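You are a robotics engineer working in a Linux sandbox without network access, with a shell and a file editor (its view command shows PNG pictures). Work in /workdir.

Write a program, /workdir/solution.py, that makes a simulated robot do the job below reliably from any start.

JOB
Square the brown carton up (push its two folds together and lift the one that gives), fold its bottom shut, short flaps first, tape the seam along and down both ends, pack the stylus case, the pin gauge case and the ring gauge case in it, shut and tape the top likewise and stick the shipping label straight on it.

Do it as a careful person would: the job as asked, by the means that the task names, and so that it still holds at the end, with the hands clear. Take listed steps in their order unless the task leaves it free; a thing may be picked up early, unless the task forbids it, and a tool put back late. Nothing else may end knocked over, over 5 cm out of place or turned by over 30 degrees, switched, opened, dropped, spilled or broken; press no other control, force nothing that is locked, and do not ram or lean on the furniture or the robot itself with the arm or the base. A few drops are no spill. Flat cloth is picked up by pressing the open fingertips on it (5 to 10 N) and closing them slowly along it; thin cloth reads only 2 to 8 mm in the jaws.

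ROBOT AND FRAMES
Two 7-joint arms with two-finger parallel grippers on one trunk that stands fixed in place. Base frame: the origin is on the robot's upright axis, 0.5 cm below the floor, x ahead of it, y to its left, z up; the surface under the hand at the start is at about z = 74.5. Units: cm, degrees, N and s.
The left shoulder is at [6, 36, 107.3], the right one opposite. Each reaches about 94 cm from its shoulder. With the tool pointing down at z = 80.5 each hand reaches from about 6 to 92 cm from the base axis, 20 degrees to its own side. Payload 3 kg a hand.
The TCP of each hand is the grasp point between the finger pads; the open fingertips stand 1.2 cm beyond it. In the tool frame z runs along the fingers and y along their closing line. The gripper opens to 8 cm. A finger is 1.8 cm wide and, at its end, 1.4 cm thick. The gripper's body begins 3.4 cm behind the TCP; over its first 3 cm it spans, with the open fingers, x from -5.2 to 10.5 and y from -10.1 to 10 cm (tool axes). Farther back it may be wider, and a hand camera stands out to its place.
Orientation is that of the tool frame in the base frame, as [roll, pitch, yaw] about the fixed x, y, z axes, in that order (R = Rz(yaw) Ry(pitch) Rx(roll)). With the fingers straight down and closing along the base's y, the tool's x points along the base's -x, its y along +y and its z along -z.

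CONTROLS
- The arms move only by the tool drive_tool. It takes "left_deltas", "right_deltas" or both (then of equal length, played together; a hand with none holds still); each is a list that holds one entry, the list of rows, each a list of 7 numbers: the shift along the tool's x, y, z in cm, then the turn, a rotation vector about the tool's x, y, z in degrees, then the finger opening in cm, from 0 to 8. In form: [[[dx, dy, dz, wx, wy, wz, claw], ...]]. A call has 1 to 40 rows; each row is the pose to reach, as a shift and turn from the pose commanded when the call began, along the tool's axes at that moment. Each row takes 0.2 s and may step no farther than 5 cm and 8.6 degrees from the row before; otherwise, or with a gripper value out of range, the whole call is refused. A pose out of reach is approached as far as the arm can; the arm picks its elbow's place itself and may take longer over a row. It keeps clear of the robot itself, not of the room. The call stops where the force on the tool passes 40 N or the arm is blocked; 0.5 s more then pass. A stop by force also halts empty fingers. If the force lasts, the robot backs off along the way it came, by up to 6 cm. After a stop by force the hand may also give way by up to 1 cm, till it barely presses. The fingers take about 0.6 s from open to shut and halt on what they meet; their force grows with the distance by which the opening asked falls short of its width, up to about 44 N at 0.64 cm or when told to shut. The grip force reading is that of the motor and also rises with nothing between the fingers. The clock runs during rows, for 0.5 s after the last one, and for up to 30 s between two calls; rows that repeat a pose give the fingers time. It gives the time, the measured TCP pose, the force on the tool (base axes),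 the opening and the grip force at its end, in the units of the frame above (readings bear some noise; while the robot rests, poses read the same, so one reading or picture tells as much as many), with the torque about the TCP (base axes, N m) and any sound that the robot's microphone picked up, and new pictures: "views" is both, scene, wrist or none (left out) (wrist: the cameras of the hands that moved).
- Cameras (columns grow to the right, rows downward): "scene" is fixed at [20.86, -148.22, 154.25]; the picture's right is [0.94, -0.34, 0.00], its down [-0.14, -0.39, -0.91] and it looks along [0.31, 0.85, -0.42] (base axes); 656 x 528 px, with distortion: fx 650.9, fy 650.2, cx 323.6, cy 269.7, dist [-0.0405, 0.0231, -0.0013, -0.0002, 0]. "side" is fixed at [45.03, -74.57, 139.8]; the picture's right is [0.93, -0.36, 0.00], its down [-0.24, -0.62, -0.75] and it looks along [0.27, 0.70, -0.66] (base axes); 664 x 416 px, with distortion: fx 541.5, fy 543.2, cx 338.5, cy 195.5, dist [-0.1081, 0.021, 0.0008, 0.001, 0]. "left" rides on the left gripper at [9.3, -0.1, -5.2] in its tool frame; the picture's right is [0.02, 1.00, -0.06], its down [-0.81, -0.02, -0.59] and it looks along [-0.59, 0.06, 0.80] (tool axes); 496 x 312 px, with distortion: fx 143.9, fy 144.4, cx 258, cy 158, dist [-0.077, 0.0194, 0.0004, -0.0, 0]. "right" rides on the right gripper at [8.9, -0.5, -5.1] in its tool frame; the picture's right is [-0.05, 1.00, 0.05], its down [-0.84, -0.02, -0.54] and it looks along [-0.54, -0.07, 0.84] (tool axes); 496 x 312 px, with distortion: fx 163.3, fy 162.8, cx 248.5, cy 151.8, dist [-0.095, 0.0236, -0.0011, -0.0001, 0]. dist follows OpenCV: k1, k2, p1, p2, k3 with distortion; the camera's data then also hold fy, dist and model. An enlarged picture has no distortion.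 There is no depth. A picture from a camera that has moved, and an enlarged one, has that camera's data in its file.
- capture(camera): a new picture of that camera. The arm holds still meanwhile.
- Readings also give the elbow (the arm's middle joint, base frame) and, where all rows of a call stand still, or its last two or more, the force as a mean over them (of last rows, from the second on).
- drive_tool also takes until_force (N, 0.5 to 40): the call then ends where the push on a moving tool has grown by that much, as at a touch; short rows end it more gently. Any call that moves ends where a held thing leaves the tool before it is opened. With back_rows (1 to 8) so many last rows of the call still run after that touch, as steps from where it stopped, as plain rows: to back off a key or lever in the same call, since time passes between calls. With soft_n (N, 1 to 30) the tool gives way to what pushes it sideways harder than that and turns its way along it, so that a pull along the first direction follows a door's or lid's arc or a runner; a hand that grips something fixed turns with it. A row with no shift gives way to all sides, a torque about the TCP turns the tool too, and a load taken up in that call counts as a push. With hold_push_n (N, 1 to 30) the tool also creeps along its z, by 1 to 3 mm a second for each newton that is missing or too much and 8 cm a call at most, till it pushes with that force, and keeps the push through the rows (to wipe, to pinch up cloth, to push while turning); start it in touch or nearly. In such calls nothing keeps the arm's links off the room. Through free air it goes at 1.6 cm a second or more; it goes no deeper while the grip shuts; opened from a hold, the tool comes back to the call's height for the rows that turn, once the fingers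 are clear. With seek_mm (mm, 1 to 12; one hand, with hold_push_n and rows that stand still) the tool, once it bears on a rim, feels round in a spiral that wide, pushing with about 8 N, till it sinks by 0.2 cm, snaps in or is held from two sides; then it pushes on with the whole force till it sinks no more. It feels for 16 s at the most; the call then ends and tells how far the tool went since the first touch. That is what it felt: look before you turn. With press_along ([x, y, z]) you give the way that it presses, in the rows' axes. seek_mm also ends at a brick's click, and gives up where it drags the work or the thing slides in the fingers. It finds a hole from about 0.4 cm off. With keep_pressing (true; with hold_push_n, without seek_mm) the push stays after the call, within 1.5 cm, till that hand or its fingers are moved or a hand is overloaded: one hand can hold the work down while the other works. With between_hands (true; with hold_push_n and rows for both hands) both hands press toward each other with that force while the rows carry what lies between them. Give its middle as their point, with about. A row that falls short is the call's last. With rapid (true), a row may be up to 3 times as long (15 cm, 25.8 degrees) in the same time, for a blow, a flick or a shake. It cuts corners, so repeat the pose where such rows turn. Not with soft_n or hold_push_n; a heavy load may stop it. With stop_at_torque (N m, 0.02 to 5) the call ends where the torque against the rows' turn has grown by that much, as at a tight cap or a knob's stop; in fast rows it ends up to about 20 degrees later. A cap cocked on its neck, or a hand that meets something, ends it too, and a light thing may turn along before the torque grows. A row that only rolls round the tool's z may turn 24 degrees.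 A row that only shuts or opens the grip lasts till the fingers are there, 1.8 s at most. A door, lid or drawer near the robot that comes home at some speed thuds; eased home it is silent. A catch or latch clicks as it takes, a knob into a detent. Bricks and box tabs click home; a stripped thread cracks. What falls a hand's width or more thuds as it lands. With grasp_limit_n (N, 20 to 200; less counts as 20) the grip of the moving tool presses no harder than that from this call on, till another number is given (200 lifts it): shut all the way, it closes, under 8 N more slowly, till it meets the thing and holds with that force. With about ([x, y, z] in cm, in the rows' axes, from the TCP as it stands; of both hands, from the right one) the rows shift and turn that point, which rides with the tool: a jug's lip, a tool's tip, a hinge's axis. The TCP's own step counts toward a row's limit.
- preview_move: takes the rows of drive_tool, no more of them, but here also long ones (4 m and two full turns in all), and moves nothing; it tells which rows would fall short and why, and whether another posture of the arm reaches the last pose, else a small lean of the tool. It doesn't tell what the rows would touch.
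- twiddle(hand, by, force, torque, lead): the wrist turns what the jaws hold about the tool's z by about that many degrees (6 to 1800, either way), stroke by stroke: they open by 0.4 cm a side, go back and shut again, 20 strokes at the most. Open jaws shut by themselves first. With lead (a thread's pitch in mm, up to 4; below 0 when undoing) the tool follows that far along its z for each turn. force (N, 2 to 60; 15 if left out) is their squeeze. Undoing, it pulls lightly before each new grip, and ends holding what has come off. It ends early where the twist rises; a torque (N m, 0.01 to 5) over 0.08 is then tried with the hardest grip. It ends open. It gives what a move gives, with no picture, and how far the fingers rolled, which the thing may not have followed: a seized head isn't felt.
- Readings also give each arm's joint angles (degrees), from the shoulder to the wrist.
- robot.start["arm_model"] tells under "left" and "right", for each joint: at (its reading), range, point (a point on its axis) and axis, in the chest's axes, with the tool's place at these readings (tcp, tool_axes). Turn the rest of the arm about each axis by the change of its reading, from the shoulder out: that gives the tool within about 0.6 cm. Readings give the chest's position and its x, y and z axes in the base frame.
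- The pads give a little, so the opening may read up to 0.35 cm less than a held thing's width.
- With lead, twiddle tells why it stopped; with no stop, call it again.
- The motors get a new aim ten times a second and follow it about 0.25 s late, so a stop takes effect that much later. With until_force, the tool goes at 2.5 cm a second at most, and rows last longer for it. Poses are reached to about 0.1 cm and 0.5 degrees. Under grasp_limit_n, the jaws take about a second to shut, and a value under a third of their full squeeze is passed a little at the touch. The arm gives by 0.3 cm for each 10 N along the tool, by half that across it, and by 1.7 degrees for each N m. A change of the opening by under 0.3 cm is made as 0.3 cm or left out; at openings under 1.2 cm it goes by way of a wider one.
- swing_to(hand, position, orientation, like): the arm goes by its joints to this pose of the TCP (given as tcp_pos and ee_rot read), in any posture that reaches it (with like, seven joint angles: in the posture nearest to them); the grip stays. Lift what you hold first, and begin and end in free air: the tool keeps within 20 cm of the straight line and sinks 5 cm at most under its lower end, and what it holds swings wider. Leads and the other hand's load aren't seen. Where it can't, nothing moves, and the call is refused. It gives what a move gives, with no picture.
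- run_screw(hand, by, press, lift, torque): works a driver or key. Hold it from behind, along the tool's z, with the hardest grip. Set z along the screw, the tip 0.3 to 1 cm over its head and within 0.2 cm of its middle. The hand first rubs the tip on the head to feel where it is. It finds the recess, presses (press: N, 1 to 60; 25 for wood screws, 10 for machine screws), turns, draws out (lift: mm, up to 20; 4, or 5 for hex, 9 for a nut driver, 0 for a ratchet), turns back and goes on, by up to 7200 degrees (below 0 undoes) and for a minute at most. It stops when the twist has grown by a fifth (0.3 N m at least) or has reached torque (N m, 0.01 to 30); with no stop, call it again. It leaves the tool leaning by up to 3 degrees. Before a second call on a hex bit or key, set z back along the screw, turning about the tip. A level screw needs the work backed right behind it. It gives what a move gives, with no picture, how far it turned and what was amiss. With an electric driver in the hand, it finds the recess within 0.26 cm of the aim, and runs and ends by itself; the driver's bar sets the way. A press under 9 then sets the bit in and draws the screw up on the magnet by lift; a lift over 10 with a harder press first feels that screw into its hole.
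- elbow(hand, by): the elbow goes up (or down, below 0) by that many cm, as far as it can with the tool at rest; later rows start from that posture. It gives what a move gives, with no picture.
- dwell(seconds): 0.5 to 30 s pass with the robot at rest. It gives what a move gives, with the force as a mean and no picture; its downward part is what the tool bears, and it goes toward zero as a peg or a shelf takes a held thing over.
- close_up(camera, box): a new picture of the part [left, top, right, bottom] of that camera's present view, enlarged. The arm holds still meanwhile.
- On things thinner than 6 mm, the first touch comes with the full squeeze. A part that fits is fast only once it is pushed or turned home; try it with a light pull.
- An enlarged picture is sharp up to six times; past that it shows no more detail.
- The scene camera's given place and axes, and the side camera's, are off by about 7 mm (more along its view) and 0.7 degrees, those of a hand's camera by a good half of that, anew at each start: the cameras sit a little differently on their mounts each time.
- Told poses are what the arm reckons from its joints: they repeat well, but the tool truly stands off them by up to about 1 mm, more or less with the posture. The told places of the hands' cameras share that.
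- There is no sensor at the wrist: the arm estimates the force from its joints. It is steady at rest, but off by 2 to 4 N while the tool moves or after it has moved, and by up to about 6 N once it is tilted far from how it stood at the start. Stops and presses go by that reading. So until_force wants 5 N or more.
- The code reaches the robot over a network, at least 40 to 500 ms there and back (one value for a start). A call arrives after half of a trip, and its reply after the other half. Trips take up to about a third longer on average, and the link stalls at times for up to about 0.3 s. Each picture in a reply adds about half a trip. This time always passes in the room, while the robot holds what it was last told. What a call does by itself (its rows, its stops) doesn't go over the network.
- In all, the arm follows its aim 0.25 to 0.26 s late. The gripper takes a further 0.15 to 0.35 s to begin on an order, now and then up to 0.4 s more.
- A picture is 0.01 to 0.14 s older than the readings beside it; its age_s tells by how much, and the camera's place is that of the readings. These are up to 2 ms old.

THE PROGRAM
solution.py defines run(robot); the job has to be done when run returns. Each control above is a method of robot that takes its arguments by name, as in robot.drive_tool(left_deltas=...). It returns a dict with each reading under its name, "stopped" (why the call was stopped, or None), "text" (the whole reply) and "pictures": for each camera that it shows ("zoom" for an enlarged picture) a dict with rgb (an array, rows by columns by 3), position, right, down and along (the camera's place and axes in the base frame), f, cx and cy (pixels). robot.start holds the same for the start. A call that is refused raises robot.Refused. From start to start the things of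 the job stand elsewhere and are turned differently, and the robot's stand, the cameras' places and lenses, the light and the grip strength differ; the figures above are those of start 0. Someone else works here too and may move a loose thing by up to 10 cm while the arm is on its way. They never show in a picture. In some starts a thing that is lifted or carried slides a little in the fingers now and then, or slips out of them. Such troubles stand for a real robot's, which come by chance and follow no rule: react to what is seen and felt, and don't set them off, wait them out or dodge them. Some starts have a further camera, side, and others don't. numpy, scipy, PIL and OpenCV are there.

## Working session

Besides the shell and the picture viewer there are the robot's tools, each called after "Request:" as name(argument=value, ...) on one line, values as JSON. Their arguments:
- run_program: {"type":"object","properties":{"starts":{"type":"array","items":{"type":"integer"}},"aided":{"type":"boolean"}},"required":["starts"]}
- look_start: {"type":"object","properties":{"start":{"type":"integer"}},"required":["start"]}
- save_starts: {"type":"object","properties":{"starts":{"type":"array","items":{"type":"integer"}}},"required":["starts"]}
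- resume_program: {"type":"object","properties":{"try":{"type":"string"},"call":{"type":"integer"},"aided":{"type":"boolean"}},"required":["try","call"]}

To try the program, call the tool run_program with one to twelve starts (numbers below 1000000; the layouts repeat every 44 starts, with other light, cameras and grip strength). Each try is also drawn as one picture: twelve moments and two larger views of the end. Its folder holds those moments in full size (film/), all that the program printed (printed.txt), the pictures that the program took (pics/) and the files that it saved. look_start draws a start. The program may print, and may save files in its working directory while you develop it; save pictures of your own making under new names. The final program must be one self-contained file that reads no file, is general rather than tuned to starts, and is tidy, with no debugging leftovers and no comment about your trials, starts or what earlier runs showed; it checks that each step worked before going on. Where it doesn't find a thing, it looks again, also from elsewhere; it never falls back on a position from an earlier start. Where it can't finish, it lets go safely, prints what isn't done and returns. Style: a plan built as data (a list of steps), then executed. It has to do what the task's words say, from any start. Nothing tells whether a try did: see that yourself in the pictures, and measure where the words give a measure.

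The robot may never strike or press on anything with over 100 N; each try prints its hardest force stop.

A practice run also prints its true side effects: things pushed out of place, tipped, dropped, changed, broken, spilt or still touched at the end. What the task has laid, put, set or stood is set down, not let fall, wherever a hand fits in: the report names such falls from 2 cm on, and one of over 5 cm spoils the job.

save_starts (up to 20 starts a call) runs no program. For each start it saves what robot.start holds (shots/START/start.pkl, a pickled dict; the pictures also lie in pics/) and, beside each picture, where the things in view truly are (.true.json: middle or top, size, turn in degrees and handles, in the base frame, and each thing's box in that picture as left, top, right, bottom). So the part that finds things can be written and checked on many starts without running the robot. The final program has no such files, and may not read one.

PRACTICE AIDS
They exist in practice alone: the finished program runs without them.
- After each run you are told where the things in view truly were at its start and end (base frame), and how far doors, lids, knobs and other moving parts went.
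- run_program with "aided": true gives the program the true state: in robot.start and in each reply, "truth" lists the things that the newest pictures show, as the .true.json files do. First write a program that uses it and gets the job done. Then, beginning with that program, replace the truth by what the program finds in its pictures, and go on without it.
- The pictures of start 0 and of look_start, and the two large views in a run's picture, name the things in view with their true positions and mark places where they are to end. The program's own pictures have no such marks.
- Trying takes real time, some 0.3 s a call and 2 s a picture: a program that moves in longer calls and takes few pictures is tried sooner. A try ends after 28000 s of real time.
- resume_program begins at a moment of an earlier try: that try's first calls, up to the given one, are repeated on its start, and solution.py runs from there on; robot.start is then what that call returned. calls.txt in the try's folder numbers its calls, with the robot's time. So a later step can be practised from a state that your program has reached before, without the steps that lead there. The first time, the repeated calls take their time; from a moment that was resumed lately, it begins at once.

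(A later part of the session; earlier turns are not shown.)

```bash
    stations = {hand: [ride_long(size, rim, hand, bend) for bend in (0, 90)] for hand in HANDS}
    stations[LEFT] += [hold_shorts(size, rim, 90), hold_longs(size, rim, 90), steady(size, rim)]
    stations[RIGHT] += taping
    for hand, roll in product(HANDS, range(0, 181, 45) if roll_height else ()):
        stations[hand].append(moved(roll_over(size, hand, roll, 2), (roll_height + 6 * sin(roll)) * Z))
    gun = np.concatenate([apply(T @ inverse(grasp), np.concatenate(GUN_PARTS)) for T, _ in taping])
    return Needs(stations, np.r_[footing_of(size, 3), gun], footing_of(size, 4), range(-16, 49, 8))
E
cat > src/50_bench.py <<'E'


# ---------------------------------------------------------------- room on the bench

def cells(points):
    return tuple(np.clip(np.int32(points[..., k] - AREA[0, 0, k] + .5), 0, AREA.shape[k] - 1) for k in (0, 1))


def lowest(points):
    """The lowest of the points over each patch of ground."""
    points = points[np.argsort(points[:, 2])]
    return points[np.unique(np.floor(points[:, :2] / 1.5), axis=0, return_index=True)[1]]


def spread(frames, points):
    """The points in each of many frames."""
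    return points @ np.swapaxes(frames[..., :3, :3], -1, -2) + frames[..., None, :3, 3]


def sweep(stations):
    return np.concatenate([apply(T, hand_points(opening)) for T, opening in stations])


def strain(hand, tools, longest=66):
    """By how much the worst of some poses is too near to the shoulder or too far from it."""
    lengths = stretch(hand, tools)
    return np.maximum(np.maximum(29 - lengths, lengths - longest), 0).max(-1)


class Bench:
    """What stands where on the bench, and where there is room to work."""

    def __init__(self, z, edge, leaflet, clutter, things):
        self.z, self.edge, self.clutter, self.things = z, edge, clutter, things
        frame, half = leaflet
        self.leaflet = [apply(frame, block((0, 4), (-half, half), (k - 1.5, k))) for k in np.arange(1.5, 29, 1.5)]
        self.clutter &= self.heights(self.bulk(things), 6) <= z

    def bulk(self, names):
        return [body for name in names for body in KINDS[name].bulk(self.things[name])]

    def fixtures(self):
        return self.leaflet + self.bulk(name for name in self.things if name not in CASES)

    def cases(self):
        return [name for name in CASES if name in self.things]

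    def heights(self, bodies, margin):
        """How high the bodies reach within a margin of each cm of the area."""
        tops = np.zeros(AREA.shape[:2], np.float32)
        for body in sorted(bodies, key=lambda body: body[:, 2].max()):
            hull = cv2.convexHull(np.int32((body - AREA[0, 0])[:, 1::-1] * 16))
            cv2.fillConvexPoly(tops, hull, float(body[:, 2].max()), shift=4)
        return cv2.dilate(tops, cv2.getStructuringElement(cv2.MORPH_ELLIPSE, (2 * margin + 1,) * 2))

    def crowding(self, bodies, points, margins=(1, 2, 4)):
        """For each set of points, the share of the margins round the bodies that it enters."""
        at = cells(points)
        return np.mean([(self.heights(bodies, m)[at] + m / 2 > points[..., 2]).any(-1) for m in margins], 0)

    def overhang(self, points):
        return np.maximum(self.edge[1] - points @ self.edge[0], 0).max(-1)

    def trouble(self, points):
        """What it costs to sweep each set of points: fixtures must stay clear, cases would have to be set aside."""
        return (40 * self.crowding(self.fixtures(), points) ** 3
                + sum(4 * self.crowding(self.bulk([name]), points, (2, 2, 2, 4)) for name in self.cases()))

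    def in_the_way(self, points):
        return [name for name in self.cases() if self.crowding(self.bulk([name]), points, (2,))]

    def spot(self, needs, present, symmetry):
        """The best frame for a stage of the work, and the points that the stage sweeps there."""
        choices = block(range(40, 78, 2), range(-40, 21, 2), needs.yaws)
        yaw = np.mean(needs.yaws) + wrap(present[2] - np.mean(needs.yaws), symmetry)
        choices = np.r_[choices, [[*present[:2], np.clip(yaw, needs.yaws[0] - 3, needs.yaws[-1] + 3)]]]
        frames = np.array([level(x, y, self.z, yaw) for x, y, yaw in choices])
        effort = np.linalg.norm(choices[:, :2] - present[:2], axis=1) + abs(choices[:, 2] - yaw) / 6
        costs = (.08 * effort + (effort > .1) + 4 * self.overhang(spread(frames, needs.footing))
                 + ((choices[:, 2] - np.mean(needs.yaws)) / 25) ** 2 + ((choices[:, 1] + 10) / 20) ** 2)
        for hand, stations in needs.stations.items():
            costs += strain(hand, frames[:, None] @ np.array([T for T, _ in stations])) ** 2 / 2
        points = lowest(np.r_[needs.swept, sweep(needs.stations[LEFT] + needs.stations[RIGHT])])
        few = np.argsort(costs)[:1500]
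        costs = costs[few] + self.trouble(spread(frames[few], points))
        best = frames[few[costs.argmin()]]
        self.cost = costs.min()
        return best, apply(best, points)

    def route(self, start, goal, footing):
        """Frames that slide a footing from one (x, y, yaw) to another, if need be turning it on a third spot."""
        def steps(*stops):
            return np.concatenate([np.linspace(a, b, 9)[1:] for a, b in zip(stops, stops[1:])])
        routes = [steps(*np.linspace(start, goal, 4))]
        for via in (start + goal)[:2] / 2 + block(range(-15, 16, 3), range(-18, 19, 3), (0,))[:, :2]:
            routes.append(steps(start, np.r_[via, start[2]], np.r_[via, goal[2]], goal))
        routes = np.array(routes)
        frames = np.array([[level(x, y, self.z, yaw) for x, y, yaw in route] for route in routes])
        points = spread(frames[:, 1:], footing).reshape(len(routes), -1, 3)
        costs = (.1 * np.linalg.norm(np.diff(routes[..., :2], axis=1), axis=2).sum(1) + self.trouble(points)
                 + 40 * (self.heights(self.fixtures(), 0)[cells(points)] > self.z).sum(1) ** .5
                 + 4 * self.overhang(frames[..., :3, 3] - 9 * self.edge[0]))
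        return list(frames[costs.argmin()]), points[costs.argmin()]

    def free_places(self, swept, bodies):
        """Places for a case on bare bench or mat, clear of swept points and bodies, each with its room."""
        taken = self.clutter | (self.heights(self.fixtures() + bodies, 2) > 0) | (AREA @ self.edge[0] < self.edge[1])
        low = np.zeros_like(taken)
        low[cells(swept[swept[:, 2] < self.z + 7])] = True
        room, distance = ndimage.distance_transform_edt(~taken), ndimage.distance_transform_edt(~low)
        free = ((room >= 7) & (distance >= 10))[::2, ::2]
        return AREA[::2, ::2][free] + self.z * Z, (np.minimum(room, 10) + np.minimum(distance, 24) / 3)[::2, ::2][free]
E
cat > src/60_job.py <<'E'


# ---------------------------------------------------------------- looking, travelling and carrying

def twist(hand, T):
    """By how many degrees a pose turns the wrist farther than is easy."""
    arm = bearing(T[:3, 3] - [6, 36 * SIDE[hand], 0])
    return max(abs(wrap(SIDE[hand] * (bearing(np.cross(T[:3, 1], Z)) - arm) - 35)) - 100, 0)


def underway(A, B, share):
    """A pose between two others that never turns the hand through facing backward."""
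    a, b = (cv2.Rodrigues(T[:3, :3] @ down(0).T)[0] for T in (A, B))
    return pose(A[:3, 3] + share * (B[:3, 3] - A[:3, 3]), cv2.Rodrigues(a + share * (b - a))[0] @ down(0))


class Worker:
    """Knows the bench and the carton, and moves the hands and the things about between them."""

    def __init__(self, robot):
        self.rig = Rig(robot)
        self.bench = self.size = self.carton = None
        self.state, self.rim = 'flat', 0
        self.held = {}

    def shape(self):
        return flat_carton if self.state == 'flat' else open_carton(self.size, self.rim, self.state == 'lying')

    def bodies(self):
        return self.shape()(self.carton)

    def frame(self, yaw=None):
        """The carton's frame; of its two likes the one that points nearest to a yaw."""
        if yaw is not None:
            self.carton[2] = yaw + wrap(self.carton[2] - yaw, 180)
        return frame_of(self.carton)

    def travel(self, goals, hanging=0, **pace):
        """Take hands to their stations over the top of everything on the bench."""
        ceiling = max(np.concatenate(self.bodies())[:, 2].max(), self.carton[3] + 8) + 3
        ways = {}
        for hand, (goal, opening) in goals.items():
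            start = self.rig.aim[hand]
            A, B = (shifted(T, max(ceiling - min(sweep([(T, 8)])[:, 2].min(), T[2, 3] - hanging), 0) * Z)
                    for T in (start, goal))
            if max(apart(start, goal)) > .5:
                ways[hand] = [A] + [(underway(A, B, k / 3), opening) for k in (1, 2, 3)] + [B, goal]
        if ways:
            self.rig.move(ways, **pace)

    def lookout(self, hand, aside=0):
        """Where a hand waits and watches the carton."""
        x, y, _, z = self.carton[:4]
        place = [max(x - 18, 38), y + SIDE[hand] * (28 + aside), z + 40]
        return pose(place, rot(Z, -35 * SIDE[hand]) @ rot(Y, -16) @ down(0)), 0

    def give_way(self, hand, place):
        """The station at which a hand leaves a place to the other one."""
        return self.lookout(hand, max(SIDE[hand] * (place[1] - self.carton[1]) + 4, 0))

    def rest(self):
        self.travel({hand: self.lookout(hand) for hand in HANDS})
        for hand in HANDS:
            if np.abs(self.rig.reading[hand + '_joint angles'])[[0, 2, 4]].max() > 75:
                self.rig.swing(hand, self.rig.aim[hand])

    def watch(self, slack=(0, 0, 0)):
        """Step back and see how the carton and the things stand now. Slack is for its corners and flaps."""
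        for attempt in range(2):
            self.rest()
            if attempt:
                self.rig.move({hand: shifted(self.rig.aim[hand], [-3, 4 * SIDE[hand], 7]) for hand in HANDS})
            views = [self.rig.look(hand) for hand in HANDS]
            _, values = search(self.shape(), self.carton, 'card', views, 12 + 8 * attempt, range(-36, 37, 6), cell=1)
            support, values = fit(self.shape(), values, (3, 3, 15, 0, *slack), 'card', views, (3, 2, 1.4, 1, .6, .4))
            self.report('carton', support, values, self.shape(), views)
            if support > .5:
                self.carton = values
                return self.review(views)
        raise Failed('the carton does not stand as it should')

    def report(self, *_):
        pass

    def without(self, views, name):
        """The views with the carton and all things but one left out."""
        others = self.bodies() + self.bench.bulk(set(self.bench.things) - {name, FEEDER})
        return [view.without(others) for view in views]

    def review(self, views):
        """Follow the loose things that are no longer where they were."""
        for name in set(self.bench.things) - {FEEDER}:
            kind, values = KINDS[name], self.bench.things[name]
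            clear = [view for view in self.without(views, name) if view.read(view.clear, skin(kind.shape(values))).mean() > .9]
            if clear:
                here, there = (find_near(kind, values, clear, radius) for radius in (1, 13))
                if there[0] > max(here[0] + .15, .45):
                    self.bench.things[name] = there[1]
                    self.report(name + ' moved', *there, kind.shape, clear)
        return views

    def sight(self, hand, name):
        """Look at a thing from a hand near it, and tell how far it is from where it was."""
        kind, known = KINDS[name], self.bench.things[name]
        views = self.without([self.rig.look(hand)], name)
        score, values = max(find_near(kind, known, views, 2), find_near(kind, known, views, 13),
                            key=lambda match: match[0] - .01 * np.linalg.norm((match[1] - known)[:2]))
        self.report(name, score, values, kind.shape, views)
        if score < .42:
            self.seek(name)
            return np.inf
        views = [self.rig.look(hand, np.concatenate(kind.shape(values)))]
        support, values = fit(kind.shape, values, [1, 1, 10, 0, .05], kind.colour, views, (.8, .5, .3))
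        self.report(name, support, values, kind.shape, views)
        values[2] = known[2] + wrap(values[2] - known[2], kind.symmetry)
        self.bench.things[name] = values
        return np.linalg.norm((values - known)[:3] / [1, 1, 6])

    def seek(self, name):
        """Search the whole bench for a thing."""
        views = self.without(self.overview(), name)
        self.bench.things[name] = self.identify(name, views, self.bench.z)

    def overview(self):
        """Pictures of the whole bench from both hands, the near part first."""
        views = []
        for pitch in (-8, 18):
            stations = {hand: (pose([38, 24 * SIDE[hand] - 4, 119], rot(Z, yaw) @ rot(Y, -pitch) @ down(0)), 0)
                        for hand, yaw in ((LEFT, -20), (RIGHT, 0))}
            self.rig.move(stations) if views or self.carton is None else self.travel(stations)
            views += [self.rig.look(hand) for hand in HANDS]
        return views

    def identify(self, name, views, z):
        """Pick a thing out of an overview; enlarged pictures decide between close matches."""
        kind = KINDS[name]
        matches = find_anywhere(kind, views, z)
        rivals = [m for k, m in enumerate(matches) if m[0] > matches[0][0] - .15
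                  and all(np.linalg.norm((m[1] - better[1])[:2]) > 4 for better in matches[:k])]
        for k, (score, values) in enumerate(rivals if len(rivals) > 1 else []):
            close = [self.rig.look(hand, np.concatenate(kind.shape(values))) for hand in HANDS]
            support, values = fit(kind.shape, values, [1, 1, 10, 0, .05], kind.colour, close, (1, .6, .4))
            self.report(name + ' rival', support, values, kind.shape, close)
            rivals[k] = score + support, values
        score, values = max(rivals, key=lambda match: match[0])
        self.report(name, score, values, kind.shape, [])
        if score < .3:
            raise Failed(f'the {name} is not to be seen')
        return values

    # ------------------------------------------------------------ cases

    def hindrance(self, hand, tools, opening, name):
        """What speaks against each of some poses of a hand at a thing."""
        tools = np.array(tools)
        bodies = self.bench.leaflet + self.bodies() + self.bench.bulk(set(self.bench.things) - {name})
        wrists = tools[:, None, :3, 3] - 20.7 * tools[:, None, :3, 2]
        forearms = wrists + np.linspace(.1, .4, 8)[:, None] * ([6, 36 * SIDE[hand], 118] - wrists) - 9 * Z
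        points = np.concatenate([spread(tools, hand_points(opening)), forearms], 1)
        return (30 * self.bench.crowding(bodies, points, (0, 1, 2)) ** 3 + 30 * (points[..., 2].min(1) < self.bench.z + .2)
                + strain(hand, tools[:, None], 67) ** 3 / 2 + np.array([twist(hand, T) for T in tools]) / 4)

    def grasps(self, name):
        """Ways to take a case as (cost, hand, grasp in the case's frame, opening), the best first."""
        values = self.bench.things[name]
        length, width, height = np.multiply(CASES[name], values[4])
        shifts = (0,) if name == RING else (0, length / 4, -length / 4)
        forms = list(product(range(0, 360, KINDS[name].symmetry), range(-45, 21, 5), (0, -12, 12), shifts))
        grasps = [pose([shift, 0, height - .6 + abs(roll) / 30], rot(Z, yaw) @ rot(X, roll) @ rot(Y, -pitch) @ down(0))
                  for yaw, pitch, roll, shift in forms]
        awkward = np.array([abs(pitch) / 20 + abs(roll) / 4 + abs(shift) / 2 for _, pitch, roll, shift in forms])
        found = []
        for hand, opening in product(HANDS, (min(width + 3, 8), width + 1.4)):
            costs = self.hindrance(hand, frame_of(values) @ grasps, opening, name) + awkward + (opening < width + 2)
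            found += [(cost + (hand == RIGHT), hand, grasp, opening) for cost, grasp in zip(costs, grasps)]
        return sorted(found, key=lambda way: way[0])

    def take(self, name):
        """Pick a case up. Gives the hand and its grasp."""
        rig = self.rig
        for _ in range(6):
            cost, hand, grasp, opening = self.grasps(name)[0]
            if cost > 11:
                self.draw_near(name)
                continue
            goal = frame_of(self.bench.things[name]) @ grasp
            self.travel({hand: (shifted(goal @ pose(-4 * Z), 5 * Z), 8), OTHER[hand]: self.give_way(OTHER[hand], goal[:3, 3])})
            if self.sight(hand, name) > 1.5:
                continue
            goal = frame_of(self.bench.things[name]) @ grasp
            rig.move({hand: [(goal @ pose(-4 * Z), opening)] * 3})
            if not rig.move({hand: goal}, 6, until_force=12):
                rig.grip(hand, 0)
                rig.move({hand: shifted(goal @ pose(-2 * Z), 4 * Z)}, 10)
                if abs(rig.opening(hand) - CASES[name][1]) < 1.2:
                    self.held[hand] = name
                    del self.bench.things[name]
                    return hand, grasp
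                rig.move({hand: [goal, (goal, opening), goal, goal]}, 6)
            rig.move({hand: goal @ pose(-5 * Z)})
        raise Failed(f'the {name} could not be picked up')

    def draw_near(self, name):
        """Drag a case that no hand can close on toward the robot, with the fingertips on its lid."""
        rig = self.rig

        def choose():
            values = self.bench.things[name]
            length, width, height = np.multiply(CASES[name], values[4])
            ways = []
            for hand, share in product(HANDS, (0, -.4, .4)):
                point = apply(frame_of(values), [share * (length - width), 0, height])
                yaw = bearing(point - [6, 36 * SIDE[hand], 0])
                forms = list(product((0, -30, 30), range(0, 41, 5)))
                tools = [touching(rot(Z, yaw + turn) @ rot(Y, -pitch) @ down(0), point, -Z) for turn, pitch in forms]
                costs = self.hindrance(hand, tools, 0, name) + np.abs(forms).sum(1) / 30 + 3 * abs(share)
                ways.append((costs.min(), hand, tools[costs.argmin()], yaw))
            return min(ways, key=lambda way: way[0])[1:]
        hand, goal, yaw = choose()
        self.travel({hand: (shifted(goal @ pose(-5 * Z), 4 * Z), 8), OTHER[hand]: self.give_way(OTHER[hand], goal[:3, 3])})
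        before = self.bench.things[name]
        if self.sight(hand, name) > 1.5:
            return
        values = self.bench.things[name]
        goal = shifted(goal, np.r_[(values - before)[:2], 0])
        pulls = [-9 * heading(yaw + turn) for turn in (0, -20, 20, -40, 40, -60, 60)]
        points = np.r_[skin(KINDS[name].bulk(values)), sweep([(goal, 0)])]
        others = self.bench.leaflet + self.bodies() + self.bench.bulk(set(self.bench.things) - {name})
        pull = min(pulls, key=lambda by: self.bench.crowding(others, np.linspace(points, points + by, 6)).sum())
        rig.move({hand: [(shifted(goal, 2 * Z), 0)] * 3})
        rig.shift(hand, -3 * Z, 1.5, until_force=6)
        rig.move({hand: [shifted(rig.aim[hand], -.2 * Z), shifted(rig.aim[hand], pull - .2 * Z)]}, 4)
        rig.shift(hand, 4 * Z)
        values[:2] += pull[:2]

    def carry(self, hand, name, goal):
        """Take a held case to a pose. If it slips out on the way, find it again and tell so."""
        self.travel({hand: (goal, 0), OTHER[hand]: self.give_way(OTHER[hand], goal[:3, 3])}, hanging=4, speed=15)
        if self.rig.opening(hand) > 1.5:
            return True
        del self.held[hand]
        return False

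    def set_aside(self, name, swept):
        """Put a case down where the work doesn't sweep."""
        start = self.bench.things[name]
        hand, grasp = self.take(name)
        places, room = self.bench.free_places(swept, self.bodies() + self.bench.bulk(self.bench.cases()))
        costs = np.linalg.norm(places - [52, 26 * SIDE[hand], self.bench.z], axis=1) / 8 - room
        options = [(costs[k], np.r_[places[k, :2], start[2] + turn, start[3:]])
                   for k in np.argsort(costs)[:60] for turn in range(-90, 91, 30)] + [(20, start)]
        tools = [frame_of(values) @ grasp for _, values in options]
        costs = (self.hindrance(hand, tools, 8, name) + [cost for cost, _ in options]
                 + [abs(bearing(np.cross(T[:3, 1], Z))) / 60 for T in tools])
        goal = tools[costs.argmin()]
        if not self.carry(hand, name, shifted(goal, 3 * Z)):
            return self.seek(name)
        self.rig.move({hand: shifted(goal, -.2 * Z)}, 2.5, until_force=7)
        self.rig.grip(hand, min(CASES[name][1] + 3, 8))
        del self.held[hand]
        self.bench.things[name] = options[costs.argmin()][1]
        self.rig.move({hand: self.rig.aim[hand] @ pose(-5 * Z)})

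    # ------------------------------------------------------------ the carton's place

    def settle(self, needs, slack=(0, 0, 0)):
        """Bring the carton to a spot with room for the next stage, setting aside cases that are in the way."""
        flat = self.state == 'flat'
        for _ in range(8):
            spot, swept = self.bench.spot(needs, self.carton, 360 if flat else 180)
            start = self.carton[:3].copy()
            goal = np.r_[spot[:2, 3], start[2] + wrap(bearing(spot[:, 0]) - start[2], 360 if flat else 180)]
            there = np.linalg.norm((goal - start) / [1, 1, 4]) < 1.5
            self.report('spot', self.bench.cost, goal, None, [])
            if not there:
                footing = lowest(apply(inverse(self.frame()), skin(self.bodies()))) * [1, 1, 0]
                route, crossed = self.bench.route(start, goal, footing)
                swept = np.r_[swept, crossed]
            cases = self.bench.in_the_way(swept)
            if cases:
                self.set_aside(min(cases, key=lambda name: self.grasps(name)[0][0]), swept)
            elif there:
                return
            else:
                (self.drag if flat else self.lead)(route)
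                self.carton[:3] = goal
            self.watch(slack)
        raise Failed('no room could be made for the carton')

    def best_hold(self, holds, route):
        """The hand and the hold on the carton that follow a route most easily."""
        def cost(choice):
            hand, hold = choice
            tools = np.array([self.frame()] + route) @ hold
            return (self.hindrance(hand, tools, 8, None).max() + strain(hand, tools, 55) / 10
                    + max(abs(bearing(np.cross(T[:3, 1], Z))) for T in tools) / 90)
        return min(product(HANDS, holds), key=cost)

    def drag(self, route):
        """Slide the flat carton along, with the open fingertips pressed on its middle."""
        rig, top = self.rig, .8 + .035 * self.size.width + FINGERTIP
        hand, hold = self.best_hold([pose(top * Z, down(yaw)) for yaw in range(0, 360, 20)], route)
        self.travel({hand: (shifted(self.frame() @ hold, 1.5 * Z), 8), OTHER[hand]: self.lookout(OTHER[hand], 4)})
        rig.move({hand: shifted(self.frame() @ hold, -.45 * Z)}, 2)
        rig.move({hand: [shifted(frame @ hold, -.45 * Z) for frame in route]}, 7, 25)
        rig.shift(hand, 4 * Z)

    def lead(self, route):
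        """Slide the standing carton along by one of its long flaps."""
        rig, size = self.rig, self.size
        holds = [pose([0, side * (size.width / 2 + .2) * sin(self.carton[4]), self.rim + size.flap - 1.2], down(yaw))
                 for side in (1, -1) for yaw in (0, 180)]
        hand, hold = self.best_hold(holds, route)
        self.travel({hand: (shifted(self.frame() @ hold, 4 * Z), 4), OTHER[hand]: self.lookout(OTHER[hand], 10)})
        rig.move({hand: self.frame() @ hold}, 6)
        if not .15 < rig.grip(hand, 0) < .9:
            raise Failed('the flap is not between the fingers')
        rig.move({hand: [shifted(frame @ hold, .5 * Z) for frame in [self.frame()] + route] + [route[-1] @ hold]}, 7, 25)
        rig.grip(hand, 4)
        rig.shift(hand, 5 * Z)
E
python3 - <<'E'
f='/workdir/src/30_vision.py';s=open(f).read()
s=s.replace('''        self.hide(apply(tool, part) for part in hand_parts(opening))
''','''        self.clear = self.without(apply(tool, part) for part in hand_parts(opening)).clear
''')
s=s.replace('''    def hide(self, bodies):
        for body in bodies:
            self.clear = self.clear * (1 - self.cover(body))
''','''    def without(self, bodies):
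        """This view with what some convex bodies cover left out."""
        view = copy(self)
        for body in bodies:
            view.clear = view.clear * (1 - self.cover(body))
        return view
''')
open(f,'w').write(s)
f='/workdir/src/10_geom.py';s=open(f).read()
s=s.replace("from itertools","from copy import copy\nfrom itertools")
open(f,'w').write(s)
E
cat > src/70_steps.py <<'E'


# ---------------------------------------------------------------- the steps

GUN_GRASP = pose([5, 0, 2.6], down(0) @ rot(Y, -8))
ROLL_HEIGHT = 1.8  # of the fingertips above the lower creases when the carton is turned over


class Packer(Worker):
    """The steps of the plan. Each starts from what it sees and raises Failed unless it has worked."""

    def measure_carton(self):
        """Find the flat carton, feel the bench's height through it and true up both cameras on it."""
        rig = self.rig
        views = self.overview()
        for view in views[:2]:
            view.balance(block(range(40, 85), range(-70, 20), (74.5,)))
        self.carton = read_slots(views, find_flat_carton(views[:2]))
        middle = self.carton[[0, 1, 3]]
        for hand, turn in ((LEFT, 30), (LEFT, -30), (RIGHT, -45), (RIGHT, 45)):
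            toward = bearing(middle - [6, 36 * SIDE[hand], 0])
            goal = eyeing(middle, toward + turn, 34, 31)
            while stretch(hand, goal) > 64:
                goal = shifted(goal, -heading(toward))
            self.travel({hand: (goal, 8), OTHER[hand]: self.lookout(OTHER[hand], 8)})
            views.append(rig.look(hand))
        for view in views[4:]:
            _, values = search(flat_carton, self.carton, 'card', [view], 12, (0,), cell=1)
            if np.linalg.norm((values - self.carton)[:2]) > 3.5:
                raise Failed('the carton moved while it was measured')
        self.travel({RIGHT: (pose(middle + 5 * Z, down(wrap(self.carton[2], 180))), 8)})
        if not rig.shift(RIGHT, -6 * Z, 1.5, until_force=7):
            raise Failed('the carton was not felt')
        rig.shift(RIGHT, -.3 * Z)
        self.carton[3] = rig.tool(RIGHT)[2, 3] - FINGERTIP - .74 - .035 * self.carton[6]
        rig.shift(RIGHT, 4 * Z)
        for _ in range(2):
            support, self.carton = calibrate(views, self.carton)
            self.carton = read_slots(views, self.carton)
        self.report('carton', support, self.carton, flat_carton, [])
        if support < .7:
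            raise Failed('the pictures of the carton disagree')
        length, breadth, width = self.carton[4:]
        self.size = Size(length - width, width, breadth - width - .15)

    def survey_bench(self):
        """Find the tools, the cases, the leaflet and the bench's edge."""
        views, z, things = self.overview(), self.carton[3], {}
        edge = find_edge(views[:2], self.carton)
        views = [view.without(self.bodies()) for view in views]
        for name, kind in KINDS.items():
            things[name] = self.identify(name, views, z)
            views = [view.without((kind.shape if name == FEEDER else kind.bulk)(things[name])) for view in views]
        self.bench = Bench(z, edge, find_leaflet(views[2:], z), find_clutter(views, z), things)

    def square_up(self):
        """Push the two folds together, lift the one that gives and bend the carton past square."""
        rig, size = self.rig, self.size
        self.watch()
        self.settle(needs_to_open(size))
        frame = self.frame()
        e = frame[:3, 0]

        def both(stations, speed, **options):
            return rig.move(placed(frame, dict(zip(HANDS, map(list, zip(*stations))))), speed, **options)

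        def squeezing(by, lift):
            return stop_fold(size, by + .2), lift_fold(size, 2, (.2 - by) * X + lift * Z)
        self.travel(placed(frame, {hand: moved(station, 3 * Z) for hand, station in zip(HANDS, squeezing(-1.2, .1))}))
        both([squeezing(-1.2, .1)], 5)
        lift = .1 + rig.aim[RIGHT][2, 3] - rig.tool(RIGHT)[2, 3]
        by, push = .1, 0
        while push < 5 and by < 1.2:
            by += .15
            both([squeezing(by, lift)], 2)
            push = (rig.force(LEFT) - rig.force(RIGHT)) @ e / 2
        both([squeezing(by + .05, 2)], 2)
        both([squeezing(by + .9, 2)], .7)
        if both([(stop_fold(size, np.interp(corner, (12, 40, 64), (by + .9, by + .2, .1))),
                  lift_fold(size, corner, -np.interp(corner, (12, 30), (by + .5, .3)) * (X * cos(corner) + Z * sin(corner))))
                 for corner in range(12, 29, 4)], 5, until_force=12):
            raise Failed('the fold does not give')
        both([(stop_fold(size, np.interp(corner, (12, 40, 64, 88), (by + .9, by + .2, .1, -.4)), corner),
               lift_fold(size, corner, -.3 * (X * cos(corner) + Z * sin(corner)))) for corner in range(32, 89, 4)], 6)
        press = .8
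        for _ in range(2):
            rig.move({RIGHT: placed(frame, lift_fold(size, 88, -press * Z))}, 2)
            press += np.clip((15 - rig.force(RIGHT)[2]) * .035, -.4, .4)
        if rig.force(RIGHT)[2] < 7:
            raise Failed('the carton has not risen')
        rig.move({LEFT: placed(frame, [moved(stop_fold(size, 0, 88), [-x, 0, z]) for x, z in ((3, 3), (14, 7))])})
        corners = [*range(90, 131, 5), 131, 131, *range(130, 54, -5)]
        depths = [press - .25 * ramp(c, 110, 120) for c in corners[:11]] + [np.interp(c, (75, 95), (.1, press - .25)) for c in corners[11:]]
        rig.move({RIGHT: [placed(frame, lift_fold(size, corner, -depth * Z)) for corner, depth in zip(corners, depths)]}, 7)
        rig.shift(RIGHT, 2 * e + 3 * Z)
        self.state, self.rim = 'lying', size.flap + size.height
        self.carton = np.r_[apply(frame, (cos(57) - 1) * size.width / 2 * X)[:2], self.carton[2:4], 57, 0, 0]
        self.watch((20, 0, 0))

    def stand_up(self):
        """Stand the carton on its top flaps, by one of its bottom flaps."""
        rig, size, frame, corner = self.rig, self.size, self.frame(), self.carton[4]
        pinch = frame @ raise_tube(size, corner, 90, 0)
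        self.travel({RIGHT: (pinch @ pose(-4 * Z), 3.5)})
        rig.move({RIGHT: pinch}, 6)
        if not .15 < rig.grip(RIGHT, 0) < .9:
            raise Failed('the flap is not between the fingers')
        rig.move({RIGHT: [frame @ raise_tube(size, np.interp(tilt, (0, 90), (71, corner)), tilt, 3.5)
                          for tilt in range(90, -1, -10)]}, 8, 25)
        rig.move({RIGHT: frame @ raise_tube(size, 71, 0, 0)}, 2.5)
        rig.grip(RIGHT, 3.5)
        rig.shift(RIGHT, 5 * Z)
        self.state, self.carton[4] = 'standing', 71
        self.watch((20, 0, 0))

    def fold_shorts(self):
        """Crease both short flaps at once, which also pulls the carton square."""
        size, rim = self.size, self.rim
        self.settle(needs_for_shorts(size, rim), (10, 0, 0))
        frame = self.frame(90)

        def both(*steps):
            return placed(frame, {hand: [push_short(size, rim, hand, *step) for step in steps] for hand in HANDS})
        self.travel({hand: way[0] for hand, way in both((0, 4.5)).items()})
        self.rig.move(both((0, 0)), 3)
        self.rig.move(both(*((bend, 0) for bend in (*range(10, 111, 10), 113, 113, 100, 85, 70, 55))), 2.5)
        self.rig.move({hand: shifted(self.rig.aim[hand], SIDE[hand] * 4 * frame[:3, 0] + 3 * Z) for hand in HANDS}, 8)
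        self.carton[4:6] = 88, 60
        self.watch((5, 20, 0))
        if self.carton[5] < 40:
            raise Failed('the short flaps have not stayed down')

    def fold_longs(self):
        """Crease both long flaps over the short ones, which the left hand holds down at first."""
        rig, size, rim = self.rig, self.size, self.rim
        self.settle(needs_to_seal(size, rim, GUN_GRASP, size.flap + ROLL_HEIGHT if rim > size.height + 1 else None), (5, 10, 0))
        frame = self.frame(15)

        def riding(hand, bends, off=None):
            return placed(frame, [ride_long(size, rim, hand, bend, off) for bend in bends])
        holding = placed(frame, [hold_shorts(size, rim, bend) for bend in range(50, 96, 5)])
        self.travel({LEFT: moved(holding[0], Z), RIGHT: riding(RIGHT, [0], 1.5)[0]})
        rig.move({LEFT: holding}, 4)
        rig.move({RIGHT: riding(RIGHT, (0, 10, 20, 30, 38))}, 3)
        rig.shift(LEFT, 11 * Z, 10)
        self.travel({LEFT: riding(LEFT, [0], 1.5)[0]})
        rig.move({LEFT: riding(LEFT, (0, 10, 20, 30, 38))}, 3)
        rig.move({hand: riding(hand, (*range(44, 93, 6), 92, 92)) for hand in HANDS}, 3)
        rig.move({hand: riding(hand, (80, 70), 0) + riding(hand, [55], 1) + riding(hand, [40], 3) for hand in HANDS}, 6)
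        self.carton[4:] = 90, 85, 40
        self.watch((0, 0, 20))
        if self.carton[6] < 27:
            raise Failed('the long flaps have not stayed down')
E
cat > src/90_plan.py <<'E'


# ---------------------------------------------------------------- the plan

Step = namedtuple('Step', 'what action arguments', defaults=[()])
PLAN = [
    Step('measure the flat carton', Packer.measure_carton),
    Step('survey the bench', Packer.survey_bench),
    Step('square the carton up', Packer.square_up),
    Step('stand it bottom up', Packer.stand_up),
    Step('fold the short bottom flaps', Packer.fold_shorts),
    Step('fold the long bottom flaps', Packer.fold_longs),
]


def run(robot):
    packer = Packer(robot)
    for step in PLAN:
        step.action(packer, *step.arguments)
E
cat > dev/dbg2.py <<'E'
from PIL import Image
def report(self, what, score, values, shape, views):
    t = DBG['fresh'].get(what) or DBG['fresh'].get('red ' + what) or (what == 'carton' and self.state == 'standing' and DBG['fresh'].get('brown carton inside'))
    log(f'   {what} {score:.2f}', ' '.join(f'{v:.2f}' for v in values), *(['| true', t.get('centre', t.get('top')), t['yaw']] if t else []), angles() if what == 'carton' else '')
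    for v in views:
        im = v.picture['rgb'].copy(); bodies = shape(values); c = np.concatenate(bodies)
        a, b, s, n = outline(bodies, v)
        for p in v.pixels(v.flat(c[a] + s * (c[b] - c[a]))):
            if abs(p).max() < 5000: cv2.circle(im, tuple(int(round(x)) for x in p), 1, (0, 255, 0), -1)
        Image.fromarray(im).save(f"fit_{v.n:03d}_{what.split()[0]}.jpg")
Worker.report = report
def dump(packer, k):
    rig = packer.rig; state = dict(packer.__dict__); del state['rig']
    eyes = {h: {a: b for a, b in e.items() if a != 'last'} for h, e in rig.eyes.items()}
    if state['bench']: state['bench'] = state['bench'].__dict__
    if state['size']: state['size'] = tuple(state['size'])
    pickle.dump((state, rig.aim, rig.claw, eyes, DBG['n']), open(f'state_{k}.pkl', 'wb'))
_init = Packer.__init__
def init(self, robot):
    _init(self, robot)
    if STATE:
        state, self.rig.aim, self.rig.claw, self.rig.eyes, DBG['n'] = pickle.loads(base64.b64decode(STATE))
        self.__dict__.update(state)
        if self.size: self.size = Size(*self.size)
        if self.bench: b = Bench.__new__(Bench); b.__dict__ = self.bench; self.bench = b
Packer.__init__ = init
def peek(rig, p, r, cam='scene'):
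    pic = DBG.get(cam) or DBG.setdefault(cam, rig.call('capture', camera=cam)['pictures'][cam])
    d = np.asarray(p) - pic['position']; z = d @ pic['along']; c = np.array([d @ pic['right'], d @ pic['down']]) / z * pic['f'] + [pic['cx'], pic['cy']]
    size = np.array(pic['rgb'].shape[1::-1]); half = size * min(pic['f'] * r / z / size[1], .5); c = np.clip(c, half, size - half)
    rig.call('close_up', camera=cam, box=[int(x) for x in np.r_[c - half, c + half]])
def wrapped(k, step):
    def action(packer, *a):
        if DBG.get('step') != k: dump(packer, k)
        DBG['step'] = k
        log(f"== {k} {step.what} (call {DBG['n']})")
        try: return step.action(packer, *a)
        except Exception as e:
            log('!!', repr(e)[:300] if isinstance(e, Failed) else traceback.format_exc()[-900:], [f'{f.name}:{f.lineno}' for f in traceback.extract_tb(e.__traceback__)][1:5])
            if packer.carton is not None: peek(packer.rig, packer.carton[[0, 1, 3]] + 10 * Z, 28)
            if STOP: raise KeyboardInterrupt
            raise
    return step._replace(action=action)
PLAN = [wrapped(k, s) for k, s in enumerate(PLAN)][FIRST:LAST]
_run = run
def run(robot):
    packers = []
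    def keep(self, robot): init(self, robot); packers.append(self)
    Packer.__init__ = keep
    try:
        _run(robot); dump(packers[0], LAST); log(f"== end (call {DBG['n']})")
    except KeyboardInterrupt: pass
    except Exception: log('!! crash', traceback.format_exc()[-600:])
    if KEEP: pickle.dump(DBG, open('data.pkl', 'wb'))
E
cat > build.py <<'E'
#!/usr/bin/env python3
"""build.py final | [from=RUN:STEP] [last=N] [go] [keep]"""
import sys, glob, base64, pickle, py_compile
src = ''.join(open(f).read() for f in sorted(glob.glob('/workdir/src/*.py')))
opt = dict((a.split('=') + [1])[:2] for a in sys.argv[1:])
if 'final' in opt:
    src = src.replace("    def report(self, *_):\n        pass\n\n", "")
    src = ''.join(l for l in src.splitlines(True) if 'self.report(' not in l and '# dev' not in l)
else:
    state, first = '', 0
    if 'from' in opt:
        r, first = opt['from'].split(':'); d = glob.glob(f'/workdir/runs/{r}*')[0]; raw = open(f'{d}/state_{first}.pkl', 'rb').read()
        state = base64.b64encode(raw).decode(); print('resume', d, 'call', pickle.loads(raw)[-1])
    src += f"\nSTATE={state!r}\nFIRST={first};LAST={opt.get('last', 99)};STOP={'go' not in opt};KEEP={'keep' in opt}\n" + open('/workdir/dev/dbg.py').read() + open('/workdir/dev/dbg2.py').read()
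open('/workdir/solution.py', 'w').write(src); py_compile.compile('/workdir/solution.py', doraise=True)
E
cat > lg.sh <<'E'
#!/bin/bash
# lg.sh [run-prefix] [tail n] : log of a run + montage of its last fits/peeks in /tmp/m.png
D=$(ls -d /workdir/runs/${1}* | sort -V | tail -1); echo $D; tail -${2:-200} $D/log.txt | cut -c1-260; cat $D/printed.txt
E
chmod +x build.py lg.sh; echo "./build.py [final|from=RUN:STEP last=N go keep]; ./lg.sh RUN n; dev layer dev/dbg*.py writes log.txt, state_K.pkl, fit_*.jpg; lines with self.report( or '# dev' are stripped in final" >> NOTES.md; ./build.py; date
```

```text
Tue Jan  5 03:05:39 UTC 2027
```

Request:
run_program(starts=[2], aided=true)

```text
start 2: the program ran to its end; ended at 106 s after 55 calls; force stops 1, the hardest at 41 N; side effects: parcel left is still touched; picture: runs/050_start2/film.png
truly, at the start (base frame, cm): brown carton middle [64.6, -13.0, 75.0], turned -87.0 degrees; stylus case middle [64.8, 15.0, 76.2], turned -15.0 degrees; brown carton inside top [60.2, -13.2, 82.4], turned -87.0 degrees; pin gauge case middle [62.2, 3.1, 76.4], turned -134.0 degrees; ring gauge case middle [76.2, 5.6, 76.5], turned -95.0 degrees; shipping label middle [86.7, 12.5, 82.4], turned -100.0 degrees; brown carton back bottom flap middle [56.6, -27.9, 75.9], turned to 0.0 degrees (shut 90.0, open 0.0); brown carton right bottom flap middle [57.2, -30.5, 75.3], turned to -0.0 degrees (shut 90.0, open 0.0); brown carton back wall middle [65.3, -27.4, 75.9], turned to 178.0 degrees (shut 90.0, open 0.0); brown carton right wall middle [65.5, -30.1, 75.3], turned to 2.0 degrees (shut 90.0, open 0.0); brown carton front bottom flap middle [55.9, -13.5, 75.0], turned to 0.0 degrees (shut 90.0, open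 0.0); brown carton left bottom flap middle [56.1, -10.8, 75.7], turned to 0.0 degrees (shut 90.0, open 0.0); brown carton back top flap middle [74.0, -27.0, 75.9], turned to 0.0 degrees (shut 90.0, open 0.0); brown carton right top flap middle [73.8, -29.6, 75.3], turned to -0.0 degrees (shut 90.0, open 0.0); brown carton left wall middle [64.5, -10.4, 75.7], turned to 2.0 degrees (shut 90.0, open 0.0); brown carton front top flap middle [73.3, -12.6, 75.0], turned to 0.0 degrees (shut 90.0, open 0.0)
truly, at the end (base frame, cm): brown carton middle [50.8, -19.8, 75.0], turned -62.0 degrees; stylus case middle [64.8, 15.0, 76.2], turned -15.0 degrees; brown carton inside top [46.9, -21.9, 82.4], turned -62.0 degrees; pin gauge case middle [62.2, 3.1, 76.4], turned -134.0 degrees; ring gauge case middle [76.2, 5.6, 76.5], turned -95.0 degrees; shipping label middle [86.7, 12.5, 82.4], turned -100.0 degrees; brown carton right wall middle [58.9, -34.9, 75.3], turned to 2.0 degrees (shut 90.0, open 0.0); brown carton back wall middle [57.7, -32.6, 75.9], turned to 178.0 degrees (shut 90.0, open 0.0); brown carton left wall middle [49.6, -17.5, 75.7], turned to 2.0 degrees (shut 90.0, open 0.0); brown carton right bottom flap middle [51.6, -38.8, 75.3], turned to -0.0 degrees (shut 90.0, open 0.0); brown carton right top flap middle [66.3, -30.9, 75.3], turned to -0.0 degrees (shut 90.0, open 0.0); brown carton back bottom flap middle [50.0, -36.7, 75.9], turned to 0.0 degrees (shut 90.0, open 0.0); brown carton back top flap middle [65.3, -28.4, 75.9], turned to 0.1 degrees (shut 90.0, open 0.0); brown carton left bottom flap middle [42.3, -21.5, 75.7], turned to 0.0 degrees (shut 90.0, open 0.0); brown carton left top flap middle [56.9, -13.6, 75.7], turned to 0.0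 degrees (shut 90.0, open 0.0); brown carton front bottom flap middle [43.2, -24.0, 75.0], turned to 0.0 degrees (shut 90.0, open 0.0)
truly, parts that move: brown carton back bottom flap turns from 90 (shut) to 0 (open) degrees: 0 at the start, 0 to 0 on the way, 0 at the end; brown carton right bottom flap turns from 90 (shut) to 0 (open) degrees: -0 at the start, -0 to -0 on the way, -0 at the end; brown carton back wall turns from 90 (shut) to 0 (open) degrees: 178 at the start, 177.9 to 178 on the way, 178 at the end; brown carton right wall turns from 90 (shut) to 0 (open) degrees: 2 at the start, 2 to 2.1 on the way, 2 at the end; brown carton front bottom flap turns from 90 (shut) to 0 (open) degrees: 0 at the start, 0 to 0 on the way, 0 at the end; brown carton left bottom flap turns from 90 (shut) to 0 (open) degrees: 0 at the start, 0 to 0 on the way, 0 at the end; brown carton back top flap turns from 90 (shut) to 0 (open) degrees: 0 at the start, 0 to 0.1 on the way, 0.1 at the end; brown carton right top flap turns from 90 (shut) to 0 (open) degrees: -0 at the start, -0 to -0 on the way, -0 at the end
```

```bash
cd /workdir && ./lg.sh
```

```text
/workdir/runs/050_start2
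== 0 measure the flat carton (call 0)
#1 t=1.7 l:[ 38 20 118.9] e=0.11 F=[ 1 -0 0] g=0.0 r:[ 38.1 -27.9 119 ] e=0.10 F=[ 0 2 -0] g=0.0  
#4 t=4.0 l:[ 38 20 119] e=0.05 F=[-1 0 0] g=0.0 r:[ 38 -28 119] e=0.06 F=[0 3 0] g=0.0  
#7 t=8.7 l:[ 54.9 -16.3 94.3] e=0.05 F=[ 0 -0 -0] g=8.0 r:[ 47.1 -56.3 113.6] e=0.06 F=[0 1 0] g=0.0 lw=2 rw=2 
#9 t=12.3 l:[ 60.7 -10.3 94.3] e=0.02 F=[-0 0 -1] g=8.0 lw=2 rw=2 
#11 t=16.5 r:[ 57.9 -16.2 94.3] e=0.05 F=[-0 1 1] g=8.0 l:[ 47.2 15.6 113.6] e=0.04 F=[-1 1 0] g=0.0 lw=2 rw=2 
#13 t=20.6 r:[ 61 -27.6 94.3] e=0.06 F=[-2 2 1] g=8.0 lw=2 rw=2 
#15 t=26.4 r:[ 65.2 -20.4 78.6] e=0.03 F=[-1 1 0] g=8.0 lw=2 rw=2 
#16 t=28.5 r:[ 65.2 -20.4 77.3] e=4.72 F=[-1 0 1] g=8.0 lw=2 rw=2 TOUCH
#17 t=29.4 r:[ 65.2 -20.4 77.3] e=0.29 F=[-3 -0 6] g=8.0 lw=2 rw=2 
#18 t=30.4 r:[ 65.2 -20.4 81 ] e=0.09 F=[-0 1 0] g=8.0 lw=2 rw=2 
   carton 0.92 64.87 -20.27 -87.38 74.86 33.91 24.39 14.35 lw=2 rw=2
== 1 survey the bench (call 18)
#19 t=34.6 l:[ 37.9 20 119 ] e=0.07 F=[-0 0 0] g=0.0 r:[ 37.9 -28 118.9] e=0.16 F=[-0 1 0] g=0.0  
#22 t=37.1 l:[ 38 20 119] e=0.04 F=[-1 0 -1] g=0.0 r:[ 37.9 -28 119 ] e=0.11 F=[ 0 2 -1] g=0.0  
   tape gun 0.57 74.21 -58.02 35.77 74.86 0.99 
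   label feeder 0.54 90.30 11.78 81.40 74.86 1.02 
   pin gauge case 0.60 62.47 3.14 43.92 74.86 1.03 | true [62.2, 3.1, 76.4] -134.0 
   stylus case 0.54 65.14 15.21 164.88 74.86 1.05 | true [64.8, 15.0, 76.2] -15.0 
   ring gauge case 0.58 76.34 5.56 -3.07 74.86 1.04 | true [76.2, 5.6, 76.5] -95.0 
== 2 square the carton up (call 24)
#25 t=44.6 l:[ 46.9 7.7 114.8] e=0.06 F=[-0 0 -0] g=0.0 r:[ 46.8 -48.3 114.8] e=0.13 F=[-0 1 -0] g=0.0  
   carton 1.00 64.93 -20.38 -87.61 74.86 33.91 24.39 14.35 
   spot 3.90 54.00 -26.00 -61.00 
#28 t=50.9 r:[ 64.9 -20.4 78.8] e=0.06 F=[1 2 1] g=8.0 l:[ 46.9 11.6 114.8] e=0.05 F=[-2 1 1] g=0.0 lw=2 rw=2 
#29 t=52.6 r:[ 64.9 -20.3 77.3] e=0.39 F=[-3 0 10] g=8.0 lw=2 rw=2 
#30 t=59.8 r:[ 54.1 -26.1 77.3] e=0.43 F=[ 3 -2 10] g=8.0 lw=2 rw=2 
#31 t=60.8 r:[ 53.9 -26 80.9] e=0.08 F=[-0 2 -1] g=8.0 lw=2 rw=2 
#32 t=64.7 l:[ 38 2 114.8] e=0.04 F=[-0 0 0] g=0.0 r:[ 37.9 -54 114.8] e=0.15 F=[ 2 -0 -1] g=0.0  
   carton 0.93 54.19 -26.46 -66.75 74.86 33.91 24.39 14.35 
   spot 2.68 54.00 -26.00 -61.00 
#35 t=70.7 r:[ 54.2 -26.5 78.8] e=0.07 F=[-1 2 0] g=8.0 l:[ 38 5.6 114.8] e=0.05 F=[-0 1 -0] g=0.0 lw=2 rw=2 
#36 t=72.5 r:[ 54.2 -26.5 77.3] e=0.39 F=[-4 2 12] g=8.0 lw=2 rw=2 
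#37 t=78.1 r:[ 54.1 -26.2 77.3] e=0.43 F=[ 1 -1 10] g=8.0 lw=2 rw=2 
#38 t=79.0 r:[ 53.9 -26.1 80.8] e=0.12 F=[ 0 3 -0] g=8.0 lw=2 rw=2 
#39 t=83.2 l:[ 38 2 114.9] e=0.03 F=[ 0 1 -1] g=0.0 r:[ 37.8 -54 114.8] e=0.18 F=[-0 2 -1] g=0.0  
   carton 0.93 54.10 -26.10 -61.50 74.86 33.91 24.39 14.35 
   spot 2.53 54.10 -26.10 -61.50 
#42 t=92.1 l:[44.8 -9.2 79.4] e=0.10 F=[-2 2 1] g=4.0 r:[ 61 -38.9 80.7] e=0.12 F=[-1 1 1] g=8.0 lw=2 rw=2 
#43 t=93.5 l:[44.9 -9.2 76.4] e=0.05 F=[-2 1 1] g=4.0 r:[ 61 -39 77.7] e=0.09 F=[-0 2 0] g=8.0 lw=2 rw=2 
#44 t=95.0 l:[ 45.6 -10.4 76.4] e=0.14 F=[-4 4 1] g=4.0 r:[ 60.4 -37.8 77.8] e=0.15 F=[ 0 -1 -0] g=8.0 lw=2 rw=2 
#45 t=96.0 l:[ 45.6 -10.4 76.4] e=0.24 F=[-5 7 2] g=4.0 r:[ 60.4 -37.8 77.8] e=0.29 F=[ 2 -3 0] g=8.0 lw=2 rw=2 
#46 t=97.0 l:[ 45.5 -10.4 76.4] e=0.40 F=[-6 10 3] g=4.0 r:[ 60.4 -37.8 77.8] e=0.44 F=[ 3 -6 0] g=8.0 lw=2 rw=2 
#47 t=97.9 l:[ 45.6 -10.4 76.4] e=0.53 F=[-8 12 4] g=4.0 r:[ 60.4 -37.8 77.8] e=0.58 F=[ 5 -9 -0] g=8.0 lw=2 rw=2 
#48 t=98.9 l:[ 45.6 -10.4 76.4] e=0.66 F=[-10 15 5] g=4.0 r:[ 60.3 -37.9 77.8] e=0.75 F=[ 7 -11 0] g=8.0 lw=2 rw=2 
#49 t=99.9 l:[ 45.6 -10.4 76.4] e=0.80 F=[-12 17 6] g=4.0 r:[ 60.3 -37.8 78 ] e=0.90 F=[ 8 -14 -0] g=8.0 lw=2 rw=2 
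#50 t=100.8 l:[ 45.6 -10.4 76.4] e=0.95 F=[-15 20 8] g=4.0 r:[ 60.3 -37.8 78 ] e=1.05 F=[ 11 -17 -0] g=8.0 lw=2 rw=2 
#51 t=101.8 l:[ 45.6 -10.4 76.4] e=1.10 F=[-16 24 8] g=4.0 r:[ 60.3 -37.8 78 ] e=1.20 F=[ 12 -19 -0] g=8.0 lw=2 rw=2 
#52 t=103.5 l:[ 45.7 -10.4 76.4] e=1.15 F=[-17 25 9] g=4.0 r:[ 60.3 -37.8 79.9] e=1.17 F=[ 12 -21 1] g=8.0 lw=2 rw=2 
#53 t=105.2 l:[ 45.8 -10.5 76.5] e=1.83 F=[-3 2 4] g=4.0 r:[ 60.2 -37.8 80 ] e=2.04 F=[-1 1 0] g=8.0 lw=2 rw=2 stopped in row 5 (left hand): the force on the tool passed its limit at 41 N (the readings are from after the stop); the commanded pose is now the me
!! Failed('stopped in row 5 (left hand): the force on the tool passed its limit at 41 N (the readings are from after the stop); the commanded pose is now the measured one') ['square_up:1347', 'both:1334', 'move:185', 'drive:1462']
```

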